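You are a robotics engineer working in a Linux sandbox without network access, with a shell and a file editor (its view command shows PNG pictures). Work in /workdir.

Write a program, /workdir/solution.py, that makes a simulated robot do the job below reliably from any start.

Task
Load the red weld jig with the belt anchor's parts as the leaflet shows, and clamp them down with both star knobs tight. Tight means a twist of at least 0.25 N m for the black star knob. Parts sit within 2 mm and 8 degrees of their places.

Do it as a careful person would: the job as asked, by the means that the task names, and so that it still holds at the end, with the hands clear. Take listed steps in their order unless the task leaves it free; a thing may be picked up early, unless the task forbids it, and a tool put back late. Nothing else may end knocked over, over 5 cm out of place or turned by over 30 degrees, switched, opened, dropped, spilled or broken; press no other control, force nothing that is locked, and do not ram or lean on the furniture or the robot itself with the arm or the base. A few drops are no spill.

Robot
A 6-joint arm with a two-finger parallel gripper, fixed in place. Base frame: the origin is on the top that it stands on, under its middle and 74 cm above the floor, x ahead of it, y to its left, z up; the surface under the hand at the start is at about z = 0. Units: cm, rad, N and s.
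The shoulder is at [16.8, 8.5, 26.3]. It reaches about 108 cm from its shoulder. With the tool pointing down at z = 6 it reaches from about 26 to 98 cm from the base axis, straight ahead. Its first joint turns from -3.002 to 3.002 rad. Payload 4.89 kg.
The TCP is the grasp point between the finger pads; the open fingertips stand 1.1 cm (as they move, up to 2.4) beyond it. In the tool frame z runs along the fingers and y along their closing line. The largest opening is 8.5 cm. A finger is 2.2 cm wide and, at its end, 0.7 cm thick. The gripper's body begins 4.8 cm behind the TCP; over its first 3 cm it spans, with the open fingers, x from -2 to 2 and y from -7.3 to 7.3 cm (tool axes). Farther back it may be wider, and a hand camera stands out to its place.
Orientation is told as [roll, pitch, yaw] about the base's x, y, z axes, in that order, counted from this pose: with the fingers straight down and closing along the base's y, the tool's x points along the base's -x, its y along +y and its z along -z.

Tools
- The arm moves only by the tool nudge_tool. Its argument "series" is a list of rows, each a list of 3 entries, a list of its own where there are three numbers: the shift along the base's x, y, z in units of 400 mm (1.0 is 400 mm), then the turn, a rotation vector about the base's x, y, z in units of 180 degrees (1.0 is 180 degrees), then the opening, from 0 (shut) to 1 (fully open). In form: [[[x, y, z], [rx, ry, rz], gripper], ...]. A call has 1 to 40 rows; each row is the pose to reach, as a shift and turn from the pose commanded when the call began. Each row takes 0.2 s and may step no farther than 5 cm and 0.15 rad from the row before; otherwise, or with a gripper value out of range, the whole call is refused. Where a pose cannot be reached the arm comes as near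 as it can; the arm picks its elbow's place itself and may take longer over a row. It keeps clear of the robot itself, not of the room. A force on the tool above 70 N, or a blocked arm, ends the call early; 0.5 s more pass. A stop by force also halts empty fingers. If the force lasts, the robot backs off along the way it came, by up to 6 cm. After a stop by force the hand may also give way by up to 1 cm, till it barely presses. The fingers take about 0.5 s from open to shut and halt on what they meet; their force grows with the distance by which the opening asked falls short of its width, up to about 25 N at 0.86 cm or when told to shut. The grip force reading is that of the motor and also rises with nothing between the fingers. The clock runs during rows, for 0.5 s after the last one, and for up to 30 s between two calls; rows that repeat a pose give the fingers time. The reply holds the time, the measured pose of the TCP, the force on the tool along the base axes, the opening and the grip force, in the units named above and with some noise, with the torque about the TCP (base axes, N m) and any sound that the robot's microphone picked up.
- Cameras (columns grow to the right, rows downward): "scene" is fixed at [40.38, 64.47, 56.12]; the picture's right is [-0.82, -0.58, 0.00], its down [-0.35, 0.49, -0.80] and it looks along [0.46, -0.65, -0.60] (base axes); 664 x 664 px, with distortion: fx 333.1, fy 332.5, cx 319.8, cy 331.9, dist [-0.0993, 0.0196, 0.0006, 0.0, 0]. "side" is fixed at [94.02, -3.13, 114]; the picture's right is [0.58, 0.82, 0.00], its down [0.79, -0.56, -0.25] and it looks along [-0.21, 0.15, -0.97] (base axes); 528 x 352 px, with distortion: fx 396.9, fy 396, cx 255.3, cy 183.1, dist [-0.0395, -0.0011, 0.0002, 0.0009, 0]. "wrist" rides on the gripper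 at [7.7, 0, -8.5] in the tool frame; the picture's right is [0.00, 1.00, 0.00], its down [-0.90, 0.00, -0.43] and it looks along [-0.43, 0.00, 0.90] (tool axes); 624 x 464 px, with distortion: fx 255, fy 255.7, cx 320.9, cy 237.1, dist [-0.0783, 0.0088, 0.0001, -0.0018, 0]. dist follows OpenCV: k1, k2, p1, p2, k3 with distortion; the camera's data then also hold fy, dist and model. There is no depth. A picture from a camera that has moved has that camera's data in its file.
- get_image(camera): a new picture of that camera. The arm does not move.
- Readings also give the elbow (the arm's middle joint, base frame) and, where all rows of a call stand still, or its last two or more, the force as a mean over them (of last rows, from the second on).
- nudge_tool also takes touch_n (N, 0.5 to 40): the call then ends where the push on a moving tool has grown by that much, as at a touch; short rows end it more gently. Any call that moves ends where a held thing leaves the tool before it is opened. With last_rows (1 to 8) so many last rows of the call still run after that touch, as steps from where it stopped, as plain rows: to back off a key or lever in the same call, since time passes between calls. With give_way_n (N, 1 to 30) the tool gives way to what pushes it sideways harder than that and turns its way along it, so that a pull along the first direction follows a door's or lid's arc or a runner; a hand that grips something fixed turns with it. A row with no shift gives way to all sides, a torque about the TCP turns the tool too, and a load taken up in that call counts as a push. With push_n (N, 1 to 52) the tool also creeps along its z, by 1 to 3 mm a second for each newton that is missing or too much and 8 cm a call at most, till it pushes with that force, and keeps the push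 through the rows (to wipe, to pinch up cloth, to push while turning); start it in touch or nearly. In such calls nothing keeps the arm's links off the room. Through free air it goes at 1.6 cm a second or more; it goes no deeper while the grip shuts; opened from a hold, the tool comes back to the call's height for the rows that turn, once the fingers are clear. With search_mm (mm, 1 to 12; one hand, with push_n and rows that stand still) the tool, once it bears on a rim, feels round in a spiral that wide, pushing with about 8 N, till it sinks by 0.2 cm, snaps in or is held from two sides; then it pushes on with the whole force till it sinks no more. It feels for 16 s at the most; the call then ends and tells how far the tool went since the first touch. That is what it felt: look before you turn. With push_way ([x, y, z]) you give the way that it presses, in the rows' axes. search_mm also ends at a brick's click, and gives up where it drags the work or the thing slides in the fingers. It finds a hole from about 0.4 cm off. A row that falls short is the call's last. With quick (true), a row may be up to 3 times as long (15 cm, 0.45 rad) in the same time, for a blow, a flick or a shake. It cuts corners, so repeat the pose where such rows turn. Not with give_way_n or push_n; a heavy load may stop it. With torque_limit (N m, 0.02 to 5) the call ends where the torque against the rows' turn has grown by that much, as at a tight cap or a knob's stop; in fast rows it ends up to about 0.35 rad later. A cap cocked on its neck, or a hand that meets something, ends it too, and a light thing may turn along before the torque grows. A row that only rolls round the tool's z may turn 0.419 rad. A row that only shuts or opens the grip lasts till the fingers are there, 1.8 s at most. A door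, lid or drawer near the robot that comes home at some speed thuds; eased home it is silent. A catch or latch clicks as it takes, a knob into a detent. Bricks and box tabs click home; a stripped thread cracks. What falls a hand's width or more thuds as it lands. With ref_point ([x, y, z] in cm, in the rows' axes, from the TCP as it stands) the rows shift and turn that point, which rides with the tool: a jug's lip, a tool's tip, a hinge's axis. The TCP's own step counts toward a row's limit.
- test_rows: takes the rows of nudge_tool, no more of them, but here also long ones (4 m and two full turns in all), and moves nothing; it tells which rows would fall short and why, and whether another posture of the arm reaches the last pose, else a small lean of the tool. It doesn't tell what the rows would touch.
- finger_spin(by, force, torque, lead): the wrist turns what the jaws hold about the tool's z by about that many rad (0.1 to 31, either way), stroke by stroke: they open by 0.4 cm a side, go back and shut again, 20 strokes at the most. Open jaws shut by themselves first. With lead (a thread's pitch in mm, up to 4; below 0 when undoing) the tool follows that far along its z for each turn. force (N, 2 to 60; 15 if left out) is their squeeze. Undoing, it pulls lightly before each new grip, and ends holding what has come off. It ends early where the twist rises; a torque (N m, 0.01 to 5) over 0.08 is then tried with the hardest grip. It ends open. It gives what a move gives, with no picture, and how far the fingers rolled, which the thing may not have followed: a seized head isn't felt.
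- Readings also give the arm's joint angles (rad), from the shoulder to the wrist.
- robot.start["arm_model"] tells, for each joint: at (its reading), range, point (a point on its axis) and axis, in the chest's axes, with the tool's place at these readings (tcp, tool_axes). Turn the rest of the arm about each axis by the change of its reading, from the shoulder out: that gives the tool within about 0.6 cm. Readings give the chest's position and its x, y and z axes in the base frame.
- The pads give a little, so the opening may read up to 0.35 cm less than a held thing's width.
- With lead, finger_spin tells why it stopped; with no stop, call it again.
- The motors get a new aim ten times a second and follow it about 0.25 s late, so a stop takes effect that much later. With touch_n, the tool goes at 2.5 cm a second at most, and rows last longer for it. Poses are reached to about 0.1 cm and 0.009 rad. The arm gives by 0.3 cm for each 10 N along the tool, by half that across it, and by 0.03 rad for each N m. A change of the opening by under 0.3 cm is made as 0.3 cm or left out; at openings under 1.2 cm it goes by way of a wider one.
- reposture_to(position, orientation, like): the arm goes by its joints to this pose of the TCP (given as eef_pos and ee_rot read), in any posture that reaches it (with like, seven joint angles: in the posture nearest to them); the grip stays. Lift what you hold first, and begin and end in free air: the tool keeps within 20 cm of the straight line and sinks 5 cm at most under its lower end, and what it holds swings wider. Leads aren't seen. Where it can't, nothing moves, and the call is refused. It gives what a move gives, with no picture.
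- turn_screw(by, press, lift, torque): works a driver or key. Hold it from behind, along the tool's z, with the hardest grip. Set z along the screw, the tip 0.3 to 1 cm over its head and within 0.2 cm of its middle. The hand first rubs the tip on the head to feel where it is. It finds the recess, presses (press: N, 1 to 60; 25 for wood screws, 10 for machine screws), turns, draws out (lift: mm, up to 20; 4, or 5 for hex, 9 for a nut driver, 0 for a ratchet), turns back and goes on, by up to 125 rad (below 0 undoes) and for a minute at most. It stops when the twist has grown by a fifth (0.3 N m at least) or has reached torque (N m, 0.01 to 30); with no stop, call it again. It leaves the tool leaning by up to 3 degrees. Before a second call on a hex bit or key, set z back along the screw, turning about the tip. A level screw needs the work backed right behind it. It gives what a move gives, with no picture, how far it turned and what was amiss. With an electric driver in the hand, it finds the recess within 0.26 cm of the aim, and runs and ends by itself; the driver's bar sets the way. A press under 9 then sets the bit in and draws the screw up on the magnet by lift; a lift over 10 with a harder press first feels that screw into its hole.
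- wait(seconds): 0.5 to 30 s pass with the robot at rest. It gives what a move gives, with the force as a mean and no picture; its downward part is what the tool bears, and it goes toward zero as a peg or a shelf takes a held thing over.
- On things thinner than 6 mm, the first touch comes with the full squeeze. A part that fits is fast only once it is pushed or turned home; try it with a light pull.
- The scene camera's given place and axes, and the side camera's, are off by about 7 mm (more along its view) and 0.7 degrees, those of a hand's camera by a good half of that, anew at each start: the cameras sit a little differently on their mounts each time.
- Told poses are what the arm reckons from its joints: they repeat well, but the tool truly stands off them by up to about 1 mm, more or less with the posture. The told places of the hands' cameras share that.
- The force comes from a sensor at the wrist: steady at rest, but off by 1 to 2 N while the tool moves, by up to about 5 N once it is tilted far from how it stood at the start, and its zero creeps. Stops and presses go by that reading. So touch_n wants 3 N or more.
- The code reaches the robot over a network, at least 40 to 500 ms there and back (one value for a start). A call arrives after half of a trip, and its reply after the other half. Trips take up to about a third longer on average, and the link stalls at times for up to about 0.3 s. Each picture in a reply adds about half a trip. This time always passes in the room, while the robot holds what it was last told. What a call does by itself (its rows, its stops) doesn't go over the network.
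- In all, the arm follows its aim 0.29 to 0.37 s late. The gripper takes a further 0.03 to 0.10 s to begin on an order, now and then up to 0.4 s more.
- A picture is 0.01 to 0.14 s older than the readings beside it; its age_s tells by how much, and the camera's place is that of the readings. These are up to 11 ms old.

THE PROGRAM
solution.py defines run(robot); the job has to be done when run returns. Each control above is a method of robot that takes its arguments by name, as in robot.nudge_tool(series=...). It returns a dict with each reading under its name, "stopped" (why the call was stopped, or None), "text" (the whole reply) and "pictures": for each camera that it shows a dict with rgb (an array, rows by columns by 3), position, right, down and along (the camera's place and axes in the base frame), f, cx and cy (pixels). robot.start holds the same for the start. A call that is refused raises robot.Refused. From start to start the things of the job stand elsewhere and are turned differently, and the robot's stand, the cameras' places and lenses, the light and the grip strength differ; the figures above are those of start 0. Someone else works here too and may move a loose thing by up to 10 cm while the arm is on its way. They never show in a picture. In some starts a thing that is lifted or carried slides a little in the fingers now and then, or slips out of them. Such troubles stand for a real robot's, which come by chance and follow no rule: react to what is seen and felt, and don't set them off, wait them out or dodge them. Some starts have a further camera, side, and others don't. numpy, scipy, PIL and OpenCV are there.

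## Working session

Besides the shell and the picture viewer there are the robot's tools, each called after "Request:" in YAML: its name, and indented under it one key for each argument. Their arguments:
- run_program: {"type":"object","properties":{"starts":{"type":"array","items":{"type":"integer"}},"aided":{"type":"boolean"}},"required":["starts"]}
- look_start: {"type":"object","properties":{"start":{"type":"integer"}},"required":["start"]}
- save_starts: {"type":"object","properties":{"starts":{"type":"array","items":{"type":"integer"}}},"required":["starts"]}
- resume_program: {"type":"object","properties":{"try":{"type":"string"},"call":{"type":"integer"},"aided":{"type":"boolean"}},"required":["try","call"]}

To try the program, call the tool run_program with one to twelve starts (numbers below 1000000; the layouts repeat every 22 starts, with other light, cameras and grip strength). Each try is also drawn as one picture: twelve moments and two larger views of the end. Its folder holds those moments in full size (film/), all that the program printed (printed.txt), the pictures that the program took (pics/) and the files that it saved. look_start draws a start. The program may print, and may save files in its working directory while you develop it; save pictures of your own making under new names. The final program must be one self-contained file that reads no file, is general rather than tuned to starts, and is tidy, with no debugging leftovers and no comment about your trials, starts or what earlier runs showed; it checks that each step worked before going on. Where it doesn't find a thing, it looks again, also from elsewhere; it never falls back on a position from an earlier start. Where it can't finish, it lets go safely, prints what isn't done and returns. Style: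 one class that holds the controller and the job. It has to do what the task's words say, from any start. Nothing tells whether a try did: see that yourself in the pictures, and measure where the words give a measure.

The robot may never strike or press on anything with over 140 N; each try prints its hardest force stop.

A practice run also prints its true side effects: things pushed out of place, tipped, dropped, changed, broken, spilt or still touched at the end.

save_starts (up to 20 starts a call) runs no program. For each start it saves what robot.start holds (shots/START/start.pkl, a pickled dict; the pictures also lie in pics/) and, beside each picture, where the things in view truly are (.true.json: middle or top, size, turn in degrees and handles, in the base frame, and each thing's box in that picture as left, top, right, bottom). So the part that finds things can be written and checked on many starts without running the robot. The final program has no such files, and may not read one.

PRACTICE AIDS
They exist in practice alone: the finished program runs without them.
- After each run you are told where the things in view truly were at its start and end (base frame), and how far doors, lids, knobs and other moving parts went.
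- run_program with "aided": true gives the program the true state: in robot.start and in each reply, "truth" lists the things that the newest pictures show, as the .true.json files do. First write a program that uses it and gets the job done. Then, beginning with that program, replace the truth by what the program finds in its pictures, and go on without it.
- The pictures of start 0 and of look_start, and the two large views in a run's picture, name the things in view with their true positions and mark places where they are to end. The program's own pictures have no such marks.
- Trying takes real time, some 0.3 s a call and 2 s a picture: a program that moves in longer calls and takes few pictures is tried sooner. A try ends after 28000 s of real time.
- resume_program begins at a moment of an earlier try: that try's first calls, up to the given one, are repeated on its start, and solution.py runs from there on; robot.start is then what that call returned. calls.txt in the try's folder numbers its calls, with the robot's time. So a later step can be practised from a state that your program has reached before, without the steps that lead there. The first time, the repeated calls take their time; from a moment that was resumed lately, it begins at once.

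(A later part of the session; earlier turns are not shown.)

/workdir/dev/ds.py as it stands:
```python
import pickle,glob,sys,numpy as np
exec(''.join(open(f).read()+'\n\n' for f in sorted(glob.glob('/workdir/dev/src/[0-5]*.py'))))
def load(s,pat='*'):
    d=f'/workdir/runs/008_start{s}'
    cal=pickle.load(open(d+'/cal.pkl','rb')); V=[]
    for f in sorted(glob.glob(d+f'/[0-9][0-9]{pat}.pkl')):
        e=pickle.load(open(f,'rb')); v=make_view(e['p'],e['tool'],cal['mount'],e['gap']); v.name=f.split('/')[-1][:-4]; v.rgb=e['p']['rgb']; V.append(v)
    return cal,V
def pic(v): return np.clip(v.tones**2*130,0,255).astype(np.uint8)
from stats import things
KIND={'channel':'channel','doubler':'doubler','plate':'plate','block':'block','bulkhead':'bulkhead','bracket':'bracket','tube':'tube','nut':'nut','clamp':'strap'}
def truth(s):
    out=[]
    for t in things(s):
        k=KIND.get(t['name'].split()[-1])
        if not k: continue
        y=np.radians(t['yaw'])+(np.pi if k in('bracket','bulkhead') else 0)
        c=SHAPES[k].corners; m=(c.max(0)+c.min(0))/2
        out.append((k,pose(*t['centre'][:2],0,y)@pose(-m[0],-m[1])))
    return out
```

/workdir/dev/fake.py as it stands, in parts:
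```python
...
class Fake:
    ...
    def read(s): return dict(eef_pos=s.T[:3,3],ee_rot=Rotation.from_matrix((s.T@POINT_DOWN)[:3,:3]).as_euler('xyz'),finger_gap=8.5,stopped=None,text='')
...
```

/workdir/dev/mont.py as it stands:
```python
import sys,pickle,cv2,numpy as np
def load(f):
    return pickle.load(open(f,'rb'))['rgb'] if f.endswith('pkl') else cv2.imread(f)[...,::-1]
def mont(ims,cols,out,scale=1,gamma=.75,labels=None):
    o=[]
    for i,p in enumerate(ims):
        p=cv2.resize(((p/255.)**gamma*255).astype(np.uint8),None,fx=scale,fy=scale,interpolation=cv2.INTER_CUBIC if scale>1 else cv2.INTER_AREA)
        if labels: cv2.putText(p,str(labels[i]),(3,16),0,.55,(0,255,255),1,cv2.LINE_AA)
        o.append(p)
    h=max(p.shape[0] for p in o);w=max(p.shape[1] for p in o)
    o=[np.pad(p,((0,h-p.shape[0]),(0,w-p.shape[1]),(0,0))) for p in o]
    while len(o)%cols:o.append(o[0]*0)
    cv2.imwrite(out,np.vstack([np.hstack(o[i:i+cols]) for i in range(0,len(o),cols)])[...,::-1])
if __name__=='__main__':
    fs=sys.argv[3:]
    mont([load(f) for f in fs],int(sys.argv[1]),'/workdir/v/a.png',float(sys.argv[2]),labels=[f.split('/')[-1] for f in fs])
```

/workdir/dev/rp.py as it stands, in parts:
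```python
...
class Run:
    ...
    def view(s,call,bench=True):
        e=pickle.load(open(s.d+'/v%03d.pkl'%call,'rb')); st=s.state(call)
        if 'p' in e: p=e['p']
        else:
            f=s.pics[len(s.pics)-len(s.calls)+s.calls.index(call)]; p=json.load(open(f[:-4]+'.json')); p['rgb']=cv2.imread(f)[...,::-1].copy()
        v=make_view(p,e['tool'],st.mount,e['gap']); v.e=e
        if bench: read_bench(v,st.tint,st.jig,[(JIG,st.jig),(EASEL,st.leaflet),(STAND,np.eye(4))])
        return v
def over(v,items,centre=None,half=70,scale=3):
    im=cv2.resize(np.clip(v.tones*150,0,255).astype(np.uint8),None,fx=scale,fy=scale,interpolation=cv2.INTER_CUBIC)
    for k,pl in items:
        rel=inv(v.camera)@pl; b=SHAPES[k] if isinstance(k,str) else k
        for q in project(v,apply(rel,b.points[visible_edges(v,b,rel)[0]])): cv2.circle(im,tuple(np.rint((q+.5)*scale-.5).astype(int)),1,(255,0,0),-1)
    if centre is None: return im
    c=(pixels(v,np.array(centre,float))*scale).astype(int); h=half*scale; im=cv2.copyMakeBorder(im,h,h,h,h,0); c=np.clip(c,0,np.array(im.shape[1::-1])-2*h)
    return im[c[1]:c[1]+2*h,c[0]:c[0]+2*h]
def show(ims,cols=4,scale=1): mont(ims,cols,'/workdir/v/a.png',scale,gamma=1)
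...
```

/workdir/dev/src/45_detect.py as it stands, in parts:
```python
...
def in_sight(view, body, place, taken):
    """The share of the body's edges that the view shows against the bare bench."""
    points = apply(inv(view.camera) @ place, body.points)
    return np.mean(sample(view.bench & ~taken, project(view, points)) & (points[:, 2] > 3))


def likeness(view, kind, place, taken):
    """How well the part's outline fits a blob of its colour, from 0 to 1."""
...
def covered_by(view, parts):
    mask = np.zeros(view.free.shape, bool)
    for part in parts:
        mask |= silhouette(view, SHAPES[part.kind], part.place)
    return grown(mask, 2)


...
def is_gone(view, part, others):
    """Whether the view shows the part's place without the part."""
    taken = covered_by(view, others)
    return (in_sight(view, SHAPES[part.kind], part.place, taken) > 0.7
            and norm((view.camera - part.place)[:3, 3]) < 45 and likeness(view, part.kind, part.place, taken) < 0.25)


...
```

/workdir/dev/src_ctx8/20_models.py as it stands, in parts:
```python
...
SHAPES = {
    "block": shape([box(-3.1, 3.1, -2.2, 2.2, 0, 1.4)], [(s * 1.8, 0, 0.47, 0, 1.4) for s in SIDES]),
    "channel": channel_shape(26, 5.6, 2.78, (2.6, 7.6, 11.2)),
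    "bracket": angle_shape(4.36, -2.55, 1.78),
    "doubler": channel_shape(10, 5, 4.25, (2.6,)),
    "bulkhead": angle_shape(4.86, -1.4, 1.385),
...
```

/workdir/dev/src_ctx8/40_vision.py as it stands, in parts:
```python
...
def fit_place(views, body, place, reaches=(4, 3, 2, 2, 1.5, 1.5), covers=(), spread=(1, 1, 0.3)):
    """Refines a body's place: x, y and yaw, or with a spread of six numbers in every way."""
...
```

Request:
run_program:
  starts: [59,60,61,62,65,66,67,68,69,70,71,72]

```text
start 59: the program ran to its end; ended at 1155 s after 343 calls; force stops 0; side effects: none; picture: runs/037_start59/film.png
truly, at the start (base frame, cm): long channel middle [60.6, -42.4, 1.4], turned 0.0 degrees; deep doubler middle [35.0, 0.3, 2.1], turned -108.0 degrees; shallow closing plate middle [96.0, -11.6, 0.8], turned -136.0 degrees; copper backing block middle [30.1, -31.2, 0.7], turned 166.0 degrees; black bulkhead middle [39.5, -42.2, 2.0], turned -63.0 degrees; gold angle bracket middle [32.1, -18.6, 2.0], turned -72.0 degrees; crush tube middle [41.8, -28.2, 2.0], turned 70.0 degrees; square weld nut middle [23.3, -34.6, 0.5], turned -19.0 degrees; square weld nut middle [43.0, -16.4, 0.5], turned 133.0 degrees; yellow strap clamp middle [59.4, -48.4, 0.7], turned -89.0 degrees; copper backing block middle [91.5, -32.9, 0.7], turned -136.0 degrees; black bulkhead middle [92.0, -24.5, 2.0], turned -4.0 degrees; gold angle bracket middle [103.5, -28.0, 2.0], turned 23.0 degrees; crush tube middle [100.4, -20.7, 2.0], turned 42.0 degrees; square weld nut middle [67.2, -15.4, 0.5], turned -149.0 degrees; square weld nut middle [95.2, -42.1, 0.5], turned 92.0 degrees
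truly, at the end (base frame, cm): long channel middle [60.0, -25.5, 4.5], turned 0.0 degrees; deep doubler middle [60.0, -25.6, 5.4], turned 0.0 degrees; shallow closing plate middle [60.0, -25.6, 8.3], turned 0.0 degrees; copper backing block middle [50.6, -25.5, 2.3], turned -180.0 degrees; black bulkhead middle [52.4, -25.5, 5.3], turned -90.0 degrees; gold angle bracket middle [53.0, -20.5, 5.0], turned 180.0 degrees; crush tube middle [57.4, -25.5, 5.6], turned 24.0 degrees; square weld nut middle [48.8, -25.5, 3.8], turned -90.0 degrees; square weld nut middle [71.2, -25.5, 3.8], turned 90.0 degrees; yellow strap clamp middle [69.4, -30.9, 6.5], turned 0.0 degrees; copper backing block middle [69.4, -25.5, 2.3], turned 0.0 degrees; black bulkhead middle [67.6, -25.5, 5.3], turned 90.0 degrees; gold angle bracket middle [67.0, -20.5, 5.0], turned -180.0 degrees; crush tube middle [62.6, -25.5, 5.6], turned -47.0 degrees; square weld nut middle [67.0, -20.1, 3.7], turned -180.0 degrees; square weld nut middle [53.0, -20.1, 3.7], turned 0.0 degrees

start 60: the program ran to its end; ended at 202 s after 94 calls; force stops 0; side effects: none; picture: runs/037_start60/film.png
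truly, at the start (base frame, cm): long channel middle [69.4, 3.6, 1.4], turned 35.0 degrees; deep doubler middle [22.1, -7.2, 2.1], turned -55.0 degrees; shallow closing plate middle [66.2, 40.9, 0.8], turned 37.0 degrees; copper backing block middle [43.5, 0.1, 0.7], turned 104.0 degrees; black bulkhead middle [52.4, -5.7, 2.0], turned -74.0 degrees; gold angle bracket middle [18.7, 13.9, 2.0], turned -121.0 degrees; crush tube middle [44.9, 21.7, 2.0], turned -122.0 degrees; square weld nut middle [57.5, -14.6, 0.5], turned -50.0 degrees; square weld nut middle [46.1, -22.7, 0.5], turned 85.0 degrees; yellow strap clamp middle [47.8, -16.2, 0.7], turned -121.0 degrees; copper backing block middle [77.0, 35.3, 0.7], turned 53.0 degrees; black bulkhead middle [84.4, 15.2, 2.0], turned 118.0 degrees; gold angle bracket middle [73.8, 48.3, 2.0], turned -146.0 degrees; crush tube middle [85.9, 24.6, 2.0], turned 116.0 degrees; square weld nut middle [91.2, 23.9, 0.5], turned 148.0 degrees; square weld nut middle [92.5, 44.3, 0.5], turned -88.0 degrees
truly, at the end (base frame, cm): long channel middle [69.4, 3.6, 1.4], turned 35.0 degrees; deep doubler middle [22.1, -7.2, 2.1], turned -55.0 degrees; shallow closing plate middle [66.2, 40.9, 0.8], turned 37.0 degrees; copper backing block middle [46.3, -5.2, 0.7], turned 107.0 degrees; black bulkhead middle [52.4, -5.7, 2.0], turned -74.0 degrees; gold angle bracket middle [18.7, 13.9, 2.0], turned -121.0 degrees; crush tube middle [44.9, 21.7, 2.0], turned -122.0 degrees; square weld nut middle [57.5, -14.6, 0.5], turned -50.0 degrees; square weld nut middle [46.1, -22.7, 0.5], turned 85.0 degrees; yellow strap clamp middle [47.8, -16.2, 0.7], turned -121.0 degrees; copper backing block middle [53.8, 10.7, 2.3], turned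 -135.0 degrees; black bulkhead middle [84.4, 15.2, 2.0], turned 118.0 degrees; gold angle bracket middle [73.8, 48.3, 2.0], turned -146.0 degrees; crush tube middle [85.9, 24.6, 2.0], turned 116.0 degrees; square weld nut middle [91.2, 23.9, 0.5], turned 148.0 degrees; square weld nut middle [92.5, 44.3, 0.5], turned -88.0 degrees
SystemExit: debug abort

start 61: the program ran to its end; ended at 1268 s after 413 calls; force stops 0; side effects: none; picture: runs/037_start61/film.png
truly, at the start (base frame, cm): long channel middle [72.3, -12.6, 1.4], turned 136.0 degrees; deep doubler middle [73.8, -49.1, 2.1], turned 124.0 degrees; shallow closing plate middle [36.6, -15.1, 0.8], turned 112.0 degrees; copper backing block middle [77.6, -35.8, 0.7], turned -24.0 degrees; black bulkhead middle [93.2, -34.2, 2.0], turned 73.0 degrees; gold angle bracket middle [101.1, -38.9, 2.0], turned -175.0 degrees; crush tube middle [82.4, -40.7, 2.0], turned -73.0 degrees; square weld nut middle [78.3, -9.9, 0.5], turned -82.0 degrees; square weld nut middle [78.5, -57.2, 0.5], turned -69.0 degrees; yellow strap clamp middle [87.4, -47.0, 0.7], turned -140.0 degrees; copper backing block middle [20.7, -20.0, 0.7], turned 121.0 degrees; black bulkhead middle [36.0, 7.1, 2.0], turned -96.0 degrees; gold angle bracket middle [34.2, -1.5, 2.0], turned 5.0 degrees; crush tube middle [56.7, -3.3, 2.0], turned -53.0 degrees; square weld nut middle [59.8, 3.5, 0.5], turned -44.0 degrees; square weld nut middle [44.9, -11.3, 0.5], turned -17.0 degrees
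truly, at the end (base frame, cm): long channel middle [60.5, -24.3, 4.5], turned -45.0 degrees; deep doubler middle [60.6, -24.3, 5.5], turned -45.0 degrees; shallow closing plate middle [60.5, -24.3, 8.3], turned -45.0 degrees; copper backing block middle [67.1, -31.0, 2.3], turned -45.0 degrees; black bulkhead middle [55.2, -19.0, 5.3], turned -135.0 degrees; gold angle bracket middle [51.9, -23.0, 5.0], turned -45.0 degrees; crush tube middle [62.3, -26.2, 5.6], turned 66.0 degrees; square weld nut middle [61.6, -33.2, 3.7], turned -135.0 degrees; square weld nut middle [51.7, -23.3, 3.7], turned 135.0 degrees; yellow strap clamp middle [70.9, -27.2, 6.5], turned 135.0 degrees; copper backing block middle [53.8, -17.8, 2.3], turned 135.0 degrees; black bulkhead middle [65.9, -29.7, 5.3], turned 45.0 degrees; gold angle bracket middle [61.8, -32.8, 5.0], turned -45.0 degrees; crush tube middle [58.6, -22.6, 5.6], turned 81.0 degrees; square weld nut middle [52.5, -16.5, 3.8], turned 45.0 degrees; square weld nut middle [68.4, -32.3, 3.8], turned 135.0 degrees

start 62: the program ran to its end; ended at 1083 s after 341 calls; force stops 0; side effects: none; picture: runs/037_start62/film.png
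truly, at the start (base frame, cm): long channel middle [50.3, -32.6, 1.4], turned -9.0 degrees; deep doubler middle [25.8, -20.7, 2.1], turned 20.0 degrees; shallow closing plate middle [95.6, 0.1, 0.8], turned -161.0 degrees; copper backing block middle [31.9, -35.8, 0.7], turned 5.0 degrees; black bulkhead middle [29.6, -28.9, 2.0], turned -85.0 degrees; gold angle bracket middle [28.9, -7.0, 2.0], turned 50.0 degrees; crush tube middle [56.9, -5.1, 2.0], turned -143.0 degrees; square weld nut middle [36.2, -4.6, 0.5], turned -66.0 degrees; square weld nut middle [42.0, 0.8, 0.5], turned 3.0 degrees; yellow strap clamp middle [17.0, -6.7, 0.7], turned -88.0 degrees; copper backing block middle [85.3, -22.5, 0.7], turned 127.0 degrees; black bulkhead middle [80.2, -9.0, 2.0], turned 135.0 degrees; gold angle bracket middle [103.5, -18.2, 2.0], turned 59.0 degrees; crush tube middle [98.6, -29.0, 2.0], turned 70.0 degrees; square weld nut middle [100.5, -8.2, 0.5], turned -24.0 degrees; square weld nut middle [66.7, -1.2, 0.5], turned 168.0 degrees
truly, at the end (base frame, cm): long channel middle [60.0, -15.5, 4.5], turned -180.0 degrees; deep doubler middle [60.0, -15.6, 5.5], turned 0.0 degrees; shallow closing plate middle [60.0, -15.6, 8.3], turned 180.0 degrees; copper backing block middle [50.6, -15.5, 2.3], turned 180.0 degrees; black bulkhead middle [52.4, -15.6, 5.3], turned -90.0 degrees; gold angle bracket middle [53.0, -10.5, 5.0], turned -179.0 degrees; crush tube middle [57.4, -15.5, 5.6], turned -143.0 degrees; square weld nut middle [53.0, -10.1, 3.7], turned -90.0 degrees; square weld nut middle [71.2, -15.5, 3.8], turned 180.0 degrees; yellow strap clamp middle [69.4, -20.9, 6.5], turned 0.0 degrees; copper backing block middle [69.4, -15.5, 2.3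], turned 0.0 degrees; black bulkhead middle [67.6, -15.5, 5.3], turned 90.0 degrees; gold angle bracket middle [67.0, -10.4, 5.0], turned 180.0 degrees; crush tube middle [62.6, -15.5, 5.6], turned 25.0 degrees; square weld nut middle [67.0, -10.1, 3.7], turned 90.0 degrees; square weld nut middle [48.8, -15.5, 3.8], turned -180.0 degrees

start 65: the program ran to its end; ended at 1255 s after 384 calls; force stops 0; side effects: none; picture: runs/037_start65/film.png
truly, at the start (base frame, cm): long channel middle [45.4, -53.1, 1.4], turned 95.0 degrees; deep doubler middle [19.7, -73.5, 2.1], turned -64.0 degrees; shallow closing plate middle [21.0, -31.5, 0.8], turned 76.0 degrees; copper backing block middle [46.5, -94.0, 0.7], turned -126.0 degrees; black bulkhead middle [23.7, -88.2, 2.0], turned 7.0 degrees; gold angle bracket middle [27.1, -95.6, 2.0], turned 155.0 degrees; crush tube middle [42.9, -76.0, 2.0], turned -40.0 degrees; square weld nut middle [52.9, -60.8, 0.5], turned -154.0 degrees; square weld nut middle [16.5, -88.3, 0.5], turned -79.0 degrees; yellow strap clamp middle [50.7, -72.7, 0.7], turned 30.0 degrees; copper backing block middle [36.1, -35.8, 0.7], turned -146.0 degrees; black bulkhead middle [43.8, -14.6, 2.0], turned -87.0 degrees; gold angle bracket middle [30.8, -10.9, 2.0], turned -80.0 degrees; crush tube middle [14.9, -23.2, 2.0], turned -59.0 degrees; square weld nut middle [10.0, -22.7, 0.5], turned 59.0 degrees; square weld nut middle [41.1, -22.1, 0.5], turned -31.0 degrees
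truly, at the end (base frame, cm): long channel middle [30.6, -55.0, 4.5], turned -90.0 degrees; deep doubler middle [30.6, -55.0, 5.5], turned 90.0 degrees; shallow closing plate middle [30.5, -55.0, 8.4], turned -90.0 degrees; copper backing block middle [30.4, -45.6, 2.3], turned 90.0 degrees; black bulkhead middle [30.5, -47.3, 5.3], turned -180.0 degrees; gold angle bracket middle [25.5, -48.0, 5.0], turned -90.0 degrees; crush tube middle [30.5, -57.6, 5.6], turned 49.0 degrees; square weld nut middle [30.5, -43.8, 3.8], turned -90.0 degrees; square weld nut middle [25.1, -62.0, 3.7], turned 90.0 degrees; yellow strap clamp middle [35.9, -45.6, 6.5], turned 90.0 degrees; copper backing block middle [30.5, -64.4, 2.3], turned 90.0 degrees; black bulkhead middle [30.6, -62.6, 5.3], turned 0.0 degrees; gold angle bracket middle [25.5, -62.0, 5.0], turned -90.0 degrees; crush tube middle [30.5, -52.4, 5.6], turned -145.0 degrees; square weld nut middle [25.1, -47.9, 3.7], turned -180.0 degrees; square weld nut middle [30.5, -66.2, 3.8], turned 90.0 degrees

start 66: the program ran to its end; ended at 1362 s after 431 calls; force stops 0; side effects: none; picture: runs/037_start66/film.png
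truly, at the start (base frame, cm): long channel middle [76.2, 7.5, 1.4], turned 43.0 degrees; deep doubler middle [40.2, 10.7, 2.1], turned 37.0 degrees; shallow closing plate middle [75.5, 55.6, 0.7], turned 85.0 degrees; copper backing block middle [48.4, 8.1, 0.7], turned 38.0 degrees; black bulkhead middle [47.6, -18.3, 2.0], turned -25.0 degrees; gold angle bracket middle [52.1, 0.6, 2.0], turned -57.0 degrees; crush tube middle [37.5, -7.0, 2.0], turned 176.0 degrees; square weld nut middle [25.3, 11.4, 0.4], turned -98.0 degrees; square weld nut middle [50.7, 22.2, 0.4], turned 168.0 degrees; yellow strap clamp middle [56.0, -9.4, 0.7], turned -40.0 degrees; copper backing block middle [80.7, 30.3, 0.7], turned -59.0 degrees; black bulkhead middle [94.0, 31.2, 2.0], turned -18.0 degrees; gold angle bracket middle [87.9, 58.2, 2.0], turned -150.0 degrees; crush tube middle [85.3, 23.2, 2.0], turned 111.0 degrees; square weld nut middle [88.2, 19.5, 0.4], turned 166.0 degrees; square weld nut middle [91.5, 25.4, 0.4], turned 71.0 degrees
truly, at the end (base frame, cm): long channel middle [64.0, 20.9, 4.4], turned 45.0 degrees; deep doubler middle [64.0, 20.8, 5.4], turned -135.0 degrees; shallow closing plate middle [64.1, 20.8, 8.3], turned 45.0 degrees; copper backing block middle [57.3, 14.2, 2.3], turned 45.0 degrees; black bulkhead middle [58.7, 15.5, 5.3], turned -45.0 degrees; gold angle bracket middle [55.5, 19.5, 5.0], turned -135.0 degrees; crush tube middle [62.2, 19.1, 5.5], turned -140.0 degrees; square weld nut middle [55.3, 19.7, 3.7], turned 44.0 degrees; square weld nut middle [65.2, 29.6, 3.7], turned -134.0 degrees; yellow strap clamp middle [61.2, 10.4, 6.5], turned 45.0 degrees; copper backing block middle [70.6, 27.5, 2.3], turned -135.0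 degrees; black bulkhead middle [69.4, 26.2, 5.3], turned 135.0 degrees; gold angle bracket middle [65.4, 29.4, 5.0], turned -135.0 degrees; crush tube middle [65.9, 22.7, 5.5], turned 159.0 degrees; square weld nut middle [56.2, 13.0, 3.7], turned 135.0 degrees; square weld nut middle [72.0, 28.8, 3.8], turned 45.0 degrees

start 67: the program ran to its end; ended at 1214 s after 375 calls; force stops 0; side effects: none; picture: runs/037_start67/film.png
truly, at the start (base frame, cm): long channel middle [63.4, 1.5, 1.4], turned 40.0 degrees; deep doubler middle [21.4, 7.0, 2.1], turned -25.0 degrees; shallow closing plate middle [62.9, 45.1, 0.7], turned -97.0 degrees; copper backing block middle [31.0, 12.4, 0.7], turned -119.0 degrees; black bulkhead middle [50.0, -12.3, 2.0], turned -117.0 degrees; gold angle bracket middle [31.1, -3.1, 2.0], turned -13.0 degrees; crush tube middle [19.0, -4.5, 2.0], turned -116.0 degrees; square weld nut middle [33.1, -12.6, 0.5], turned 132.0 degrees; square weld nut middle [45.5, -23.0, 0.5], turned -168.0 degrees; yellow strap clamp middle [22.7, -19.6, 0.7], turned -176.0 degrees; copper backing block middle [69.2, 36.6, 0.7], turned 57.0 degrees; black bulkhead middle [43.1, 25.0, 2.0], turned 44.0 degrees; gold angle bracket middle [79.8, 36.4, 2.0], turned 168.0 degrees; crush tube middle [78.0, 22.8, 2.0], turned -153.0 degrees; square weld nut middle [71.0, 23.4, 0.5], turned -104.0 degrees; square weld nut middle [49.7, 35.3, 0.5], turned -108.0 degrees
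truly, at the end (base frame, cm): long channel middle [49.9, 13.8, 4.5], turned 45.0 degrees; deep doubler middle [49.9, 13.7, 5.5], turned 45.0 degrees; shallow closing plate middle [49.9, 13.8, 8.3], turned -135.0 degrees; black bulkhead middle [55.3, 19.2, 5.3], turned 135.0 degrees; gold angle bracket middle [51.2, 22.3, 5.0], turned -135.0 degrees; crush tube middle [51.7, 15.6, 5.6], turned -68.0 degrees; square weld nut middle [50.9, 22.5, 3.7], turned 134.0 degrees; square weld nut middle [41.1, 12.7, 3.7], turned -135.0 degrees; yellow strap clamp middle [60.4, 16.6, 6.5], turned 45.0 degrees; copper backing block middle [43.2, 7.2, 2.3], turned -135.0 degrees; black bulkhead middle [44.5, 8.4, 5.3], turned -45.0 degrees; gold angle bracket middle [41.4, 12.4, 5.0], turned -135.0 degrees; crush tube middle [48.0, 12.0, 5.6], turned -112.0 degrees; square weld nut middle [57.8, 21.8, 3.8], turned -135.0 degrees; square weld nut middle [41.9, 5.9, 3.8], turned 45.0 degrees; yellow strap clamp middle [47.1, 3.3, 6.5], turned 45.0 degrees

start 68: the program ran to its end; ended at 1142 s after 367 calls; force stops 0; side effects: none; picture: runs/037_start68/film.png
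truly, at the start (base frame, cm): long channel middle [76.1, -17.6, 1.4], turned 132.0 degrees; deep doubler middle [76.3, -48.8, 2.1], turned -105.0 degrees; shallow closing plate middle [26.0, -13.8, 0.8], turned -82.0 degrees; copper backing block middle [96.3, -38.3, 0.7], turned -111.0 degrees; black bulkhead middle [82.1, -62.7, 2.0], turned -28.0 degrees; gold angle bracket middle [99.6, -47.3, 2.0], turned 30.0 degrees; crush tube middle [57.9, -40.0, 2.0], turned 1.0 degrees; square weld nut middle [86.9, -52.7, 0.5], turned 145.0 degrees; square weld nut middle [67.1, -46.9, 0.5], turned -139.0 degrees; yellow strap clamp middle [85.2, -37.0, 0.7], turned -8.0 degrees; copper backing block middle [51.6, -0.5, 0.7], turned -143.0 degrees; black bulkhead middle [41.4, -16.8, 2.0], turned -113.0 degrees; gold angle bracket middle [33.9, -2.3, 2.0], turned -77.0 degrees; crush tube middle [40.6, -6.8, 2.0], turned -8.0 degrees; square weld nut middle [54.5, -36.5, 0.5], turned -150.0 degrees; square weld nut middle [44.9, -10.2, 0.5], turned 52.0 degrees
truly, at the end (base frame, cm): long channel middle [60.4, -24.4, 4.5], turned -45.0 degrees; deep doubler middle [60.4, -24.3, 5.4], turned -45.0 degrees; shallow closing plate middle [60.5, -24.3, 8.3], turned -45.0 degrees; copper backing block middle [53.8, -17.7, 2.3], turned 135.0 degrees; black bulkhead middle [55.1, -19.0, 5.3], turned -135.0 degrees; gold angle bracket middle [52.0, -23.0, 5.0], turned -45.0 degrees; crush tube middle [58.6, -22.5, 5.6], turned -134.0 degrees; square weld nut middle [61.6, -33.1, 3.7], turned 45.0 degrees; square weld nut middle [52.6, -16.4, 3.8], turned -135.0 degrees; yellow strap clamp middle [71.0, -27.2, 6.5], turned 135.0 degrees; copper backing block middle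 [67.1, -31.0, 2.3], turned 135.0 degrees; black bulkhead middle [65.9, -29.7, 5.3], turned 45.0 degrees; gold angle bracket middle [61.8, -32.9, 5.0], turned -45.0 degrees; crush tube middle [62.3, -26.2, 5.6], turned 130.0 degrees; square weld nut middle [51.7, -23.3, 3.7], turned -135.0 degrees; square weld nut middle [68.4, -32.3, 3.8], turned 135.0 degrees

start 69: the program ran to its end; ended at 1150 s after 357 calls; force stops 0; side effects: none; picture: runs/037_start69/film.png
truly, at the start (base frame, cm): long channel middle [77.3, 14.5, 1.4], turned -133.0 degrees; deep doubler middle [47.6, -2.8, 2.1], turned -18.0 degrees; shallow closing plate middle [70.8, 39.9, 0.7], turned 147.0 degrees; copper backing block middle [40.1, 8.2, 0.7], turned -86.0 degrees; black bulkhead middle [45.3, 19.6, 2.0], turned -155.0 degrees; gold angle bracket middle [29.1, 8.8, 2.0], turned -64.0 degrees; crush tube middle [55.0, 31.5, 2.0], turned -161.0 degrees; square weld nut middle [36.0, -4.2, 0.4], turned 62.0 degrees; square weld nut middle [46.4, 12.6, 0.4], turned -33.0 degrees; yellow strap clamp middle [57.2, -11.9, 0.7], turned -141.0 degrees; copper backing block middle [84.1, 40.8, 0.7], turned 133.0 degrees; black bulkhead middle [95.9, 32.5, 2.0], turned -17.0 degrees; gold angle bracket middle [93.5, 42.4, 2.0], turned -60.0 degrees; crush tube middle [82.1, 7.7, 2.0], turned 69.0 degrees; square weld nut middle [102.3, 42.1, 0.4], turned 55.0 degrees; square weld nut middle [59.7, 34.7, 0.4], turned 55.0 degrees
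truly, at the end (base frame, cm): long channel middle [64.0, 20.8, 4.4], turned -135.0 degrees; deep doubler middle [64.0, 20.8, 5.4], turned 45.0 degrees; shallow closing plate middle [64.0, 20.8, 8.3], turned 45.0 degrees; copper backing block middle [57.3, 14.2, 2.3], turned 45.0 degrees; black bulkhead middle [58.6, 15.4, 5.3], turned -45.0 degrees; gold angle bracket middle [55.5, 19.4, 5.0], turned -135.0 degrees; crush tube middle [65.8, 22.7, 5.5], turned -114.0 degrees; square weld nut middle [55.2, 19.7, 3.7], turned 45.0 degrees; square weld nut middle [56.0, 12.9, 3.8], turned -136.0 degrees; yellow strap clamp middle [74.5, 23.7, 6.5], turned 45.0 degrees; copper backing block middle [70.6, 27.5, 2.3], turned 45.0 degrees; black bulkhead middle [69.4, 26.2, 5.3], turned 135.0 degrees; gold angle bracket middle [65.3, 29.4, 5.0], turned -135.0 degrees; crush tube middle [62.2, 19.0, 5.5], turned 113.0 degrees; square weld nut middle [65.1, 29.7, 3.7], turned 45.0 degrees; square weld nut middle [72.0, 28.8, 3.8], turned 45.0 degrees

start 70: the program ran to its end; ended at 715 s after 206 calls; force stops 0; side effects: none; picture: runs/037_start70/film.png
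truly, at the start (base frame, cm): long channel middle [74.1, -16.4, 1.4], turned 138.0 degrees; deep doubler middle [99.7, -45.7, 2.1], turned 94.0 degrees; shallow closing plate middle [24.5, -21.6, 0.8], turned 38.0 degrees; copper backing block middle [93.1, -33.0, 0.7], turned 31.0 degrees; black bulkhead middle [72.6, -47.1, 2.0], turned -120.0 degrees; gold angle bracket middle [79.8, -54.8, 2.0], turned -49.0 degrees; crush tube middle [77.3, -9.7, 2.0], turned -5.0 degrees; square weld nut middle [68.6, -43.5, 0.5], turned -98.0 degrees; square weld nut middle [73.4, -59.7, 0.5], turned -141.0 degrees; yellow strap clamp middle [80.8, -38.3, 0.7], turned -116.0 degrees; copper backing block middle [54.7, 8.1, 0.7], turned -47.0 degrees; black bulkhead middle [44.8, -3.0, 2.0], turned 148.0 degrees; gold angle bracket middle [39.3, -10.4, 2.0], turned -141.0 degrees; crush tube middle [36.4, 11.0, 2.0], turned 150.0 degrees; square weld nut middle [29.4, -4.7, 0.5], turned 25.0 degrees; square weld nut middle [42.6, -16.6, 0.5], turned -88.0 degrees
truly, at the end (base frame, cm): long channel middle [60.5, -24.4, 4.4], turned -45.0 degrees; deep doubler middle [99.7, -45.7, 2.1], turned 94.0 degrees; shallow closing plate middle [24.5, -21.6, 0.8], turned 38.0 degrees; copper backing block middle [53.9, -17.7, 2.3], turned -45.0 degrees; black bulkhead middle [72.6, -47.1, 2.0], turned -120.0 degrees; gold angle bracket middle [61.9, -32.9, 5.0], turned -45.0 degrees; crush tube middle [77.3, -9.7, 2.0], turned -5.0 degrees; square weld nut middle [68.6, -43.5, 0.5], turned -98.0 degrees; square weld nut middle [73.4, -59.7, 0.5], turned -141.0 degrees; yellow strap clamp middle [80.8, -38.3, 0.7], turned -116.0 degrees; copper backing block middle [67.2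, -31.0, 2.3], turned 135.0 degrees; black bulkhead middle [44.8, -3.0, 2.0], turned 148.0 degrees; gold angle bracket middle [50.8, -6.4, 0.2], turned -22.0 degrees; crush tube middle [36.4, 11.0, 2.0], turned 150.0 degrees; square weld nut middle [29.4, -4.7, 0.5], turned 25.0 degrees; square weld nut middle [40.3, -17.6, 0.5], turned -37.0 degrees
SystemExit: debug abort

start 71: the program ran to its end; ended at 1192 s after 366 calls; force stops 0; side effects: none; picture: runs/037_start71/film.png
truly, at the start (base frame, cm): long channel middle [75.9, -15.8, 1.4], turned 132.0 degrees; deep doubler middle [73.4, -45.6, 2.1], turned -91.0 degrees; shallow closing plate middle [39.3, -15.6, 0.8], turned 29.0 degrees; copper backing block middle [90.9, -33.8, 0.7], turned 127.0 degrees; black bulkhead middle [69.5, -61.2, 2.0], turned -22.0 degrees; gold angle bracket middle [86.7, -40.4, 2.0], turned 112.0 degrees; crush tube middle [91.7, -50.5, 2.0], turned 33.0 degrees; square weld nut middle [80.6, -30.6, 0.5], turned 167.0 degrees; square weld nut middle [81.8, -35.2, 0.5], turned -35.0 degrees; yellow strap clamp middle [101.1, -44.2, 0.7], turned 113.0 degrees; copper backing block middle [31.5, -10.9, 0.7], turned 46.0 degrees; black bulkhead middle [38.5, 4.0, 2.0], turned 168.0 degrees; gold angle bracket middle [44.0, -27.1, 2.0], turned -106.0 degrees; crush tube middle [47.1, 2.1, 2.0], turned 160.0 degrees; square weld nut middle [41.6, 17.7, 0.5], turned -93.0 degrees; square weld nut middle [52.3, 12.2, 0.5], turned -27.0 degrees
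truly, at the end (base frame, cm): long channel middle [60.5, -24.4, 4.5], turned -45.0 degrees; deep doubler middle [60.5, -24.3, 5.5], turned 135.0 degrees; shallow closing plate middle [60.5, -24.3, 8.4], turned -45.0 degrees; copper backing block middle [67.1, -31.0, 2.3], turned -45.0 degrees; black bulkhead middle [55.1, -19.0, 5.3], turned -135.0 degrees; gold angle bracket middle [61.9, -32.9, 5.0], turned -45.0 degrees; crush tube middle [58.6, -22.5, 5.6], turned 141.0 degrees; square weld nut middle [52.5, -16.5, 3.8], turned -135.0 degrees; square weld nut middle [68.4, -32.4, 3.8], turned 45.0 degrees; yellow strap clamp middle [57.7, -14.0, 6.5], turned 135.0 degrees; copper backing block middle [53.8, -17.7, 2.3], turned 135.0 degrees; black bulkhead middle [65.9, -29.8, 5.3], turned 45.0 degrees; gold angle bracket middle [52.0, -23.0, 5.0], turned -45.0 degrees; crush tube middle [62.3, -26.2, 5.6], turned -66.0 degrees; square weld nut middle [61.6, -33.2, 3.7], turned 45.0 degrees; square weld nut middle [51.7, -23.3, 3.7], turned 45.0 degrees

start 72: the program ran to its end; ended at 1183 s after 372 calls; force stops 0; side effects: none; picture: runs/037_start72/film.png
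truly, at the start (base frame, cm): long channel middle [73.7, 8.0, 1.4], turned 43.0 degrees; deep doubler middle [40.4, 6.0, 2.1], turned 30.0 degrees; shallow closing plate middle [73.1, 52.5, 0.7], turned -139.0 degrees; copper backing block middle [59.4, -7.8, 0.7], turned -25.0 degrees; black bulkhead middle [46.3, -5.9, 2.0], turned 6.0 degrees; gold angle bracket middle [54.6, 2.5, 2.0], turned -30.0 degrees; crush tube middle [56.9, 32.5, 2.0], turned 80.0 degrees; square weld nut middle [32.9, -0.6, 0.4], turned -54.0 degrees; square weld nut middle [35.6, -6.0, 0.4], turned 77.0 degrees; yellow strap clamp middle [36.4, -15.7, 0.7], turned -3.0 degrees; copper backing block middle [67.9, 40.3, 0.7], turned 34.0 degrees; black bulkhead middle [86.1, 33.1, 2.0], turned 129.0 degrees; gold angle bracket middle [82.4, 50.8, 2.0], turned -32.0 degrees; crush tube middle [101.0, 38.2, 2.0], turned -34.0 degrees; square weld nut middle [84.4, 44.6, 0.4], turned 91.0 degrees; square weld nut middle [80.5, 61.3, 0.4], turned -58.0 degrees
truly, at the end (base frame, cm): long channel middle [64.0, 20.8, 4.4], turned 45.0 degrees; deep doubler middle [64.0, 20.8, 5.4], turned -135.0 degrees; shallow closing plate middle [64.0, 20.8, 8.3], turned 45.0 degrees; copper backing block middle [70.6, 27.5, 2.3], turned 45.0 degrees; black bulkhead middle [69.4, 26.2, 5.3], turned 135.0 degrees; gold angle bracket middle [55.5, 19.4, 5.0], turned -135.0 degrees; crush tube middle [62.2, 19.0, 5.5], turned 125.0 degrees; square weld nut middle [55.2, 19.7, 3.7], turned 135.0 degrees; square weld nut middle [71.9, 28.8, 3.8], turned 45.0 degrees; yellow strap clamp middle [61.2, 10.3, 6.5], turned 45.0 degrees; copper backing block middle [57.3, 14.2, 2.3], turned -135.0 degrees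; black bulkhead middle [58.7, 15.4, 5.3], turned -45.0 degrees; gold angle bracket middle [65.4, 29.3, 5.0], turned -135.0 degrees; crush tube middle [65.8, 22.7, 5.5], turned -67.0 degrees; square weld nut middle [56.0, 12.9, 3.8], turned 135.0 degrees; square weld nut middle [65.2, 29.6, 3.7], turned -45.0 degrees
```

```bash
cd /workdir; cat runs/037_start60/log.txt | cut -c1-330
```

```text
[23 t41 r111]   find 19 -> [('strap', [47.6, -16.2], 0.85), ('block', [76.9, 35.3], 0.86), ('strap', [87.0, 32.3], 0.86), ('tube', [44.8, 21.7], 0.72), ('block', [43.3, 0.0], 0.68), ('nut', [46.0, -22.8], 0.66), ('tube', [85.9, 24.5], 0.67), ('bulkhead', [84.3, 15.2], 0.66), ('nut', [92.4, 44.2], 0.69), ('bracket', [73.5, 48.6],
[23 t41 r111] LOAD 0 block
[23 t41 r116]  pick block [76.88 35.33] lean 0 w 4.4 skew 0.0 gap 6.2 cost 1.2 lee 6.2 direct
[25 t59 r130]   seen block ('0.89', array([ 0.  , -0.03]), np.float64(-0.2))
[27 t61 r135]   guarded end F [-0.1, -0.3, 0.0] gap 6.2
[30 t70 r144]  picked gap 4.4 F [-0.2, -0.1, -3.6]
[32 t76 r159]   hold block sup 0.79 d [0.07 0.05 0.01] [ 0.   0.1 -0.1] gap 4.4
[32 t76 r159]   jig [ 0.05  0.   -0.03] [0. 0. 0.]
[34 t78 r171]   guarded end F [-0.9, 0.1, 2.6] gap 4.4
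[34 t84 r171]   lower True calls 1 left 0.00 aside [-0.04  0.02]
[34 t84 r171]   let go at [-9.38  0.01  1.58] [   0.4   -0.4 -180. ] F [-0.9, 0.1, 2.6] gap 5.6
[37 t88 r179]   jig [ 0.04 -0.01 -0.02] [ 0.  0. -0.]
[37 t88 r179]   seat block [-0.04  0.02 -0.03] yaw 0.4 sup 0.89
[37 t88 r179] LOAD 1 block
[37 t88 r181]  pick block [43.32  0.04] lean 0 w 4.4 skew 0.0 gap 6.2 cost 1.2 lee 9.2 direct
[39 t93 r187]   seen block ('0.88', array([0.03, 0.01]), np.float64(0.2))
[41 t94 r191]   guarded end F [-0.2, 0.1, 0.1] gap 6.2
[43 t100 r194]   reopen from gap 0.0
[46 t104 r199]  SETBACK Setback('the fingers did not close on the block')
[50 t110 r214]   find ['block', 'bulkhead', 'tube', 'knob'] -> [('block', [46.3, -5.2], 0.89), ('bulkhead', [52.4, -5.7], 0.74), ('knob', [37.7, -7.8], 0.74), ('tube', [44.8, 21.7], 0.45)]
[50 t110 r217]  pick block [46.26 -5.23] lean 0 w 4.4 skew 0.0 gap 6.2 cost 1.5 lee 9.6 direct
[52 t118 r227]   seen block ('0.88', array([-0.05, -0.  ]), np.float64(0.1))
[52 t118 r227]  SETBACK Setback('things round the block have moved')
[56 t125 r238]   find ['tube'] -> [('tube', [44.8, 21.7], 0.75)]
[56 t125 r241]  pick block [46.2  -5.24] lean 0 w 4.4 skew 0.0 gap 6.2 cost 1.5 lee 9.6 direct
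[58 t130 r246]   seen block ('0.86', array([0.03, 0.01]), np.float64(0.0))
[58 t130 r246]  SETBACK Setback('things round the block have moved')
[62 t137 r257]   find ['tube'] -> [('tube', [44.8, 21.6], 0.75)]
[62 t137 r258]  pick block [46.23 -5.22] lean 0 w 4.4 skew 0.0 gap 6.2 cost 1.5 lee 9.6 direct
[64 t142 r265]   seen block ('0.89', array([-0.03, -0.03]), np.float64(-0.0))
[64 t142 r265]  SETBACK Setback('things round the block have moved')
[68 t148 r274]   find ['tube'] -> [('tube', [44.8, 21.7], 0.74)]
[68 t148 r275]  pick block [46.2  -5.25] lean 0 w 4.4 skew 0.0 gap 6.2 cost 1.5 lee 9.6 direct
[70 t154 r282]   seen block ('0.84', array([0.01, 0.02]), np.float64(0.0))
[70 t154 r283]  SETBACK Setback('things round the block have moved')
[74 t160 r292]   find ['tube'] -> [('tube', [44.8, 21.7], 0.77)]
[74 t160 r294]  pick block [46.21 -5.23] lean 0 w 4.4 skew 0.0 gap 6.2 cost 1.5 lee 9.6 direct
[76 t165 r300]   seen block ('0.88', array([ 0.01, -0.02]), np.float64(-0.0))
[76 t165 r300]  SETBACK Setback('things round the block have moved')
[80 t172 r309]   find ['tube'] -> [('tube', [44.8, 21.7], 0.75)]
[80 t172 r312]  pick block [46.22 -5.25] lean 0 w 4.4 skew 0.0 gap 6.2 cost 1.6 lee 9.6 direct
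[82 t178 r318]   seen block ('0.88', array([-0.02,  0.02]), np.float64(0.2))
[82 t178 r318]  SETBACK Setback('things round the block have moved')
[86 t184 r327]   find ['tube'] -> [('tube', [44.8, 21.7], 0.74)]
[86 t184 r329]  pick block [46.21 -5.23] lean 0 w 4.4 skew 0.0 gap 6.2 cost 1.5 lee 9.6 direct
[88 t190 r335]   seen block ('0.83', array([ 0.01, -0.03]), np.float64(-0.3))
[88 t190 r335]  SETBACK Setback('things round the block have moved')
[92 t196 r344]   find ['tube'] -> [('tube', [44.8, 21.7], 0.75)]
[92 t196 r346]  pick block [46.22 -5.26] lean 0 w 4.4 skew 0.0 gap 6.2 cost 1.6 lee 9.6 direct
[94 t202 r354]   seen block ('0.88', array([0.01, 0.04]), np.float64(0.1))
[94 t202 r354]  SETBACK Setback('things round the block have moved')
[94 t202 r354] Traceback (most recent call last):
  File "solution.py", line 2008, in logged
    try: return step(*a)
                ~~~~^^^^
  File "solution.py", line 1896, in load
    self.pick(*self.plan_pick(kind, self.jig @ target))
    ~~~~~~~~~^^^^^^^^^^^^^^^^^^^^^^^^^^^^^^^^^^^^^^^^^^
  File "solution.py", line 2021, in pick
    o = JigLoader.pick(s, part, grip); log(' picked gap', s.reading['finger_gap'], 'F', s.reading['ft_force']); return o
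  File "solution.py", line 1739, in pick
    raise Setback(f"things round the {part.kind} have moved")
<run_path>.Setback: things round the block have moved

During handling of the above exception, another exception occurred:

Traceback (most recent call last):
  File "solution.py", line 2055, in run
    j.work()
    ~~~~~~^^
  File "solution.py", line 1931, in work
    self.persist(self.load, kind, target)
    ~~~~~~~~~~~~^^^^^^^^^^^^^^^^^^^^^^^^^
  File "solution.py", line 2015, in persist
    return JigLoader.persist(s, logged, *a)
           ~~~~~~~~~~~~~~~~~^^^^^^^^^^^^^^^
  File "solution.py", line 1912, in persist
    return step(*arguments)
  File "solution.py", line 2012, in logged
    if SETBACKS.count(len(s.loaded)) > 8 or CALLS[0] > 800: raise SystemExit('debug abort')
                                                            ^^^^^^^^^^^^^^^^^^^^^^^^^^^^^^^
SystemExit: debug abort

[94 t202 r354] END
```

```bash
cd /workdir; sed -n '/LOAD 4/,$p' runs/037_start70/log.txt | cut -c1-330
```

```text
[143 t429 r630] LOAD 4 bracket
[143 t429 r642]  pick bracket [ 47.22 -10.91] lean 45 w 4.4 skew 0.0 gap 5.7 cost 19.2 lee 18.2 park
[145 t446 r656]   seen bracket ('0.69', array([0.03, 0.04]), np.float64(0.8))
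[147 t448 r663]   guarded end F [0.6, 1.8, -1.7] gap 5.69
[150 t458 r672]  picked gap 4.39 F [-0.1, 1.3, -2.3]
[150 t458 r672]  park
[151 t458 r683]   ! nudge_tool eef_pos: [50.52, -5.07, 14.58] ft_force: [0.7, 1.6, -0.2] ft_torque: [-0.18, 0.11, 0.07] finger_gap: 0.0 finger_force: 26.2 stopped in row 5: the held thing left the tool
[151 t464 r683]  SLIP bracket in jig [20.76 -6.74 14.58]
[151 t464 r683]   let go at [20.88 -7.21 12.8 ] [-144.6   -5.8   -1.8] F [0.7, 1.6, -0.2] gap 0.0
[153 t467 r686]  SETBACK Setback('the bracket slipped from the fingers')
[162 t497 r732]   fallen bracket views 4 merit 0.73 mid [19.57 -5.9   0.16] down [0.   0.68 0.73] perched False truth []
[162 t497 r734]   find ['bracket'] -> [('bracket', [51.4, -5.0], 0.69, 'DOWN', [-0.0, 0.7, 0.7])]
[162 t497 r742]  pick bracket [51.38 -4.98] lean 45 w 4.4 skew 0.0 gap 5.7 cost 14.1 lee 4.6 park
[164 t525 r763]   seen bracket ('0.80', array([0.07, 0.02]), np.float64(-0.9))
[164 t525 r763]  SETBACK Setback('things round the bracket have moved')
[168 t537 r776]   find ['tube'] -> [('tube', [36.4, 10.9], 0.66)]
[168 t537 r784]  pick bracket [51.45 -4.96] lean 45 w 4.4 skew 0.0 gap 5.7 cost 13.9 lee 4.8 park
[170 t552 r794]   seen bracket ('0.74', array([-0.09, -0.07]), np.float64(0.8))
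[170 t552 r794]  SETBACK Setback('things round the bracket have moved')
[174 t565 r806]   find ['tube'] -> [('tube', [36.4, 10.9], 0.65)]
[174 t565 r814]  pick bracket [51.36 -5.04] lean 45 w 4.4 skew 0.0 gap 5.7 cost 14.2 lee 4.6 park
[176 t580 r826]   seen bracket ('0.75', array([0.06, 0.02]), np.float64(-1.0))
[176 t580 r826]  SETBACK Setback('things round the bracket have moved')
[180 t592 r839]   find ['tube'] -> [('tube', [36.4, 10.8], 0.68)]
[180 t592 r848]  pick bracket [51.42 -5.02] lean 45 w 4.4 skew 0.0 gap 5.7 cost 13.9 lee 4.9 park
[182 t607 r859]   seen bracket ('0.77', array([-0.03,  0.03]), np.float64(0.7))
[182 t607 r859]  SETBACK Setback('things round the bracket have moved')
[186 t618 r872]   find ['tube'] -> [('tube', [36.4, 10.9], 0.67)]
[186 t618 r880]  pick bracket [51.39 -4.99] lean 45 w 4.4 skew 0.0 gap 5.7 cost 14.0 lee 4.7 park
[188 t634 r893]   seen bracket ('0.75', array([-0.03,  0.02]), np.float64(0.5))
[188 t634 r893]  SETBACK Setback('things round the bracket have moved')
[192 t646 r905]   find ['tube'] -> [('tube', [36.4, 10.9], 0.66)]
[192 t646 r912]  pick bracket [51.36 -4.98] lean 45 w 4.4 skew 0.0 gap 5.7 cost 14.2 lee 4.5 park
[194 t662 r927]   seen bracket ('0.76', array([ 0.04, -0.04]), np.float64(-1.1))
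[194 t662 r927]  SETBACK Setback('things round the bracket have moved')
[198 t673 r942]   find ['tube'] -> [('tube', [36.4, 10.9], 0.68)]
[198 t673 r949]  pick bracket [51.4  -5.01] lean 45 w 4.4 skew 0.0 gap 5.7 cost 13.9 lee 4.8 park
[200 t688 r961]   seen bracket ('0.73', array([-0.05, -0.03]), np.float64(0.8))
[200 t688 r961]  SETBACK Setback('things round the bracket have moved')
[204 t700 r973]   find ['tube'] -> [('tube', [36.4, 10.9], 0.64)]
[204 t700 r981]  pick bracket [51.36 -5.04] lean 45 w 4.4 skew 0.0 gap 5.7 cost 14.2 lee 4.6 park
[206 t715 r994]   seen bracket ('0.69', array([-0.  , -0.03]), np.float64(0.3))
[206 t715 r994]  SETBACK Setback('things round the bracket have moved')
[206 t715 r994] Traceback (most recent call last):
  File "solution.py", line 2008, in logged
    try: return step(*a)
                ~~~~^^^^
  File "solution.py", line 1896, in load
    self.pick(*self.plan_pick(kind, self.jig @ target))
    ~~~~~~~~~^^^^^^^^^^^^^^^^^^^^^^^^^^^^^^^^^^^^^^^^^^
  File "solution.py", line 2021, in pick
    o = JigLoader.pick(s, part, grip); log(' picked gap', s.reading['finger_gap'], 'F', s.reading['ft_force']); return o
  File "solution.py", line 1739, in pick
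    raise Setback(f"things round the {part.kind} have moved")
<run_path>.Setback: things round the bracket have moved

During handling of the above exception, another exception occurred:

Traceback (most recent call last):
  File "solution.py", line 2055, in run
    j.work()
    ~~~~~~^^
  File "solution.py", line 1931, in work
    self.persist(self.load, kind, target)
    ~~~~~~~~~~~~^^^^^^^^^^^^^^^^^^^^^^^^^
  File "solution.py", line 2015, in persist
    return JigLoader.persist(s, logged, *a)
           ~~~~~~~~~~~~~~~~~^^^^^^^^^^^^^^^
  File "solution.py", line 1912, in persist
    return step(*arguments)
  File "solution.py", line 2012, in logged
    if SETBACKS.count(len(s.loaded)) > 8 or CALLS[0] > 800: raise SystemExit('debug abort')
                                                            ^^^^^^^^^^^^^^^^^^^^^^^^^^^^^^^
SystemExit: debug abort

[206 t715 r994] END
```

```bash
cd /workdir/dev; cat > t49.py <<'E'
from rp import *
ims=[]
for name,call in (('037_start60',58),('037_start70',170)):
    R=Run(name)
    if len(R.pics)!=len(R.calls):
        # drop the debug picture taken on reopening
        import re
        log=open(R.d+'/log.txt').read(); extra=[int(c)+1 for c in re.findall(r'\[(\d+) [^\]]*\]   reopen',log)]
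        allc=sorted(R.calls+extra); R.pics=[p for p,c in zip(R.pics,allc) if c not in extra]
    v=R.view(call); parts=[Record(kind=k,place=p) for k,p in v.e['loose']]
    for p in parts:
        others=[o for o in parts if o is not p]; taken=covered_by(v,others)
        if in_sight(v,SHAPES[p.kind],p.place,taken)>0.5: print(name,p.kind,p.place[:2,3].round(1),'dist %.0f'%norm((v.camera-p.place)[:3,3]),'h %.0f'%v.camera[2,3],'like %.2f'%likeness(v,p.kind,p.place,taken),'sup %.2f'%fit_place([v],SHAPES[p.kind],p.place,(3,2,2),v.fixtures,(.2,.2,.05))[1],is_gone(v,p,others))
        if is_gone(v,p,others): ims.append(over(v,[(p.kind,p.place)],p.place[:3,3],70,3)); ims.append(over(v,[],p.place[:3,3],70,3))
show(ims,4)
E
python3 t49.py
```

```text
037_start60 strap [ 47.6 -16.2] dist 20 h 19 like 0.97 sup 0.90 False
037_start60 channel [69.3  3.6] dist 32 h 19 like 0.96 sup 0.68 False
037_start60 doubler [21.9 -7.2] dist 32 h 19 like 0.50 sup 0.68 False
037_start60 nut [ 57.4 -14.6] dist 22 h 19 like 0.94 sup 0.86 False
037_start60 block [46.2 -5.2] dist 20 h 19 like 0.96 sup 0.88 False
037_start60 bulkhead [52.4 -5.7] dist 20 h 19 like 0.90 sup 0.91 False
037_start60 knob [37.7 -7.8] dist 22 h 19 like 0.92 sup 0.76 False
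037_start60 tube [44.8 21.7] dist 38 h 19 like 0.00 sup 0.91 True
037_start70 strap [39.6  7.3] dist 33 h 11 like 0.88 sup 0.71 False
037_start70 knob [63.9 -1.7] dist 32 h 11 like 0.56 sup 0.71 False
037_start70 bulkhead [44.8 -3.2] dist 23 h 11 like 0.91 sup 0.56 False
037_start70 bracket [51.4 -5. ] dist 22 h 11 like 0.94 sup 0.77 False
037_start70 tube [36.4 10.9] dist 37 h 11 like 0.08 sup 0.64 True
```

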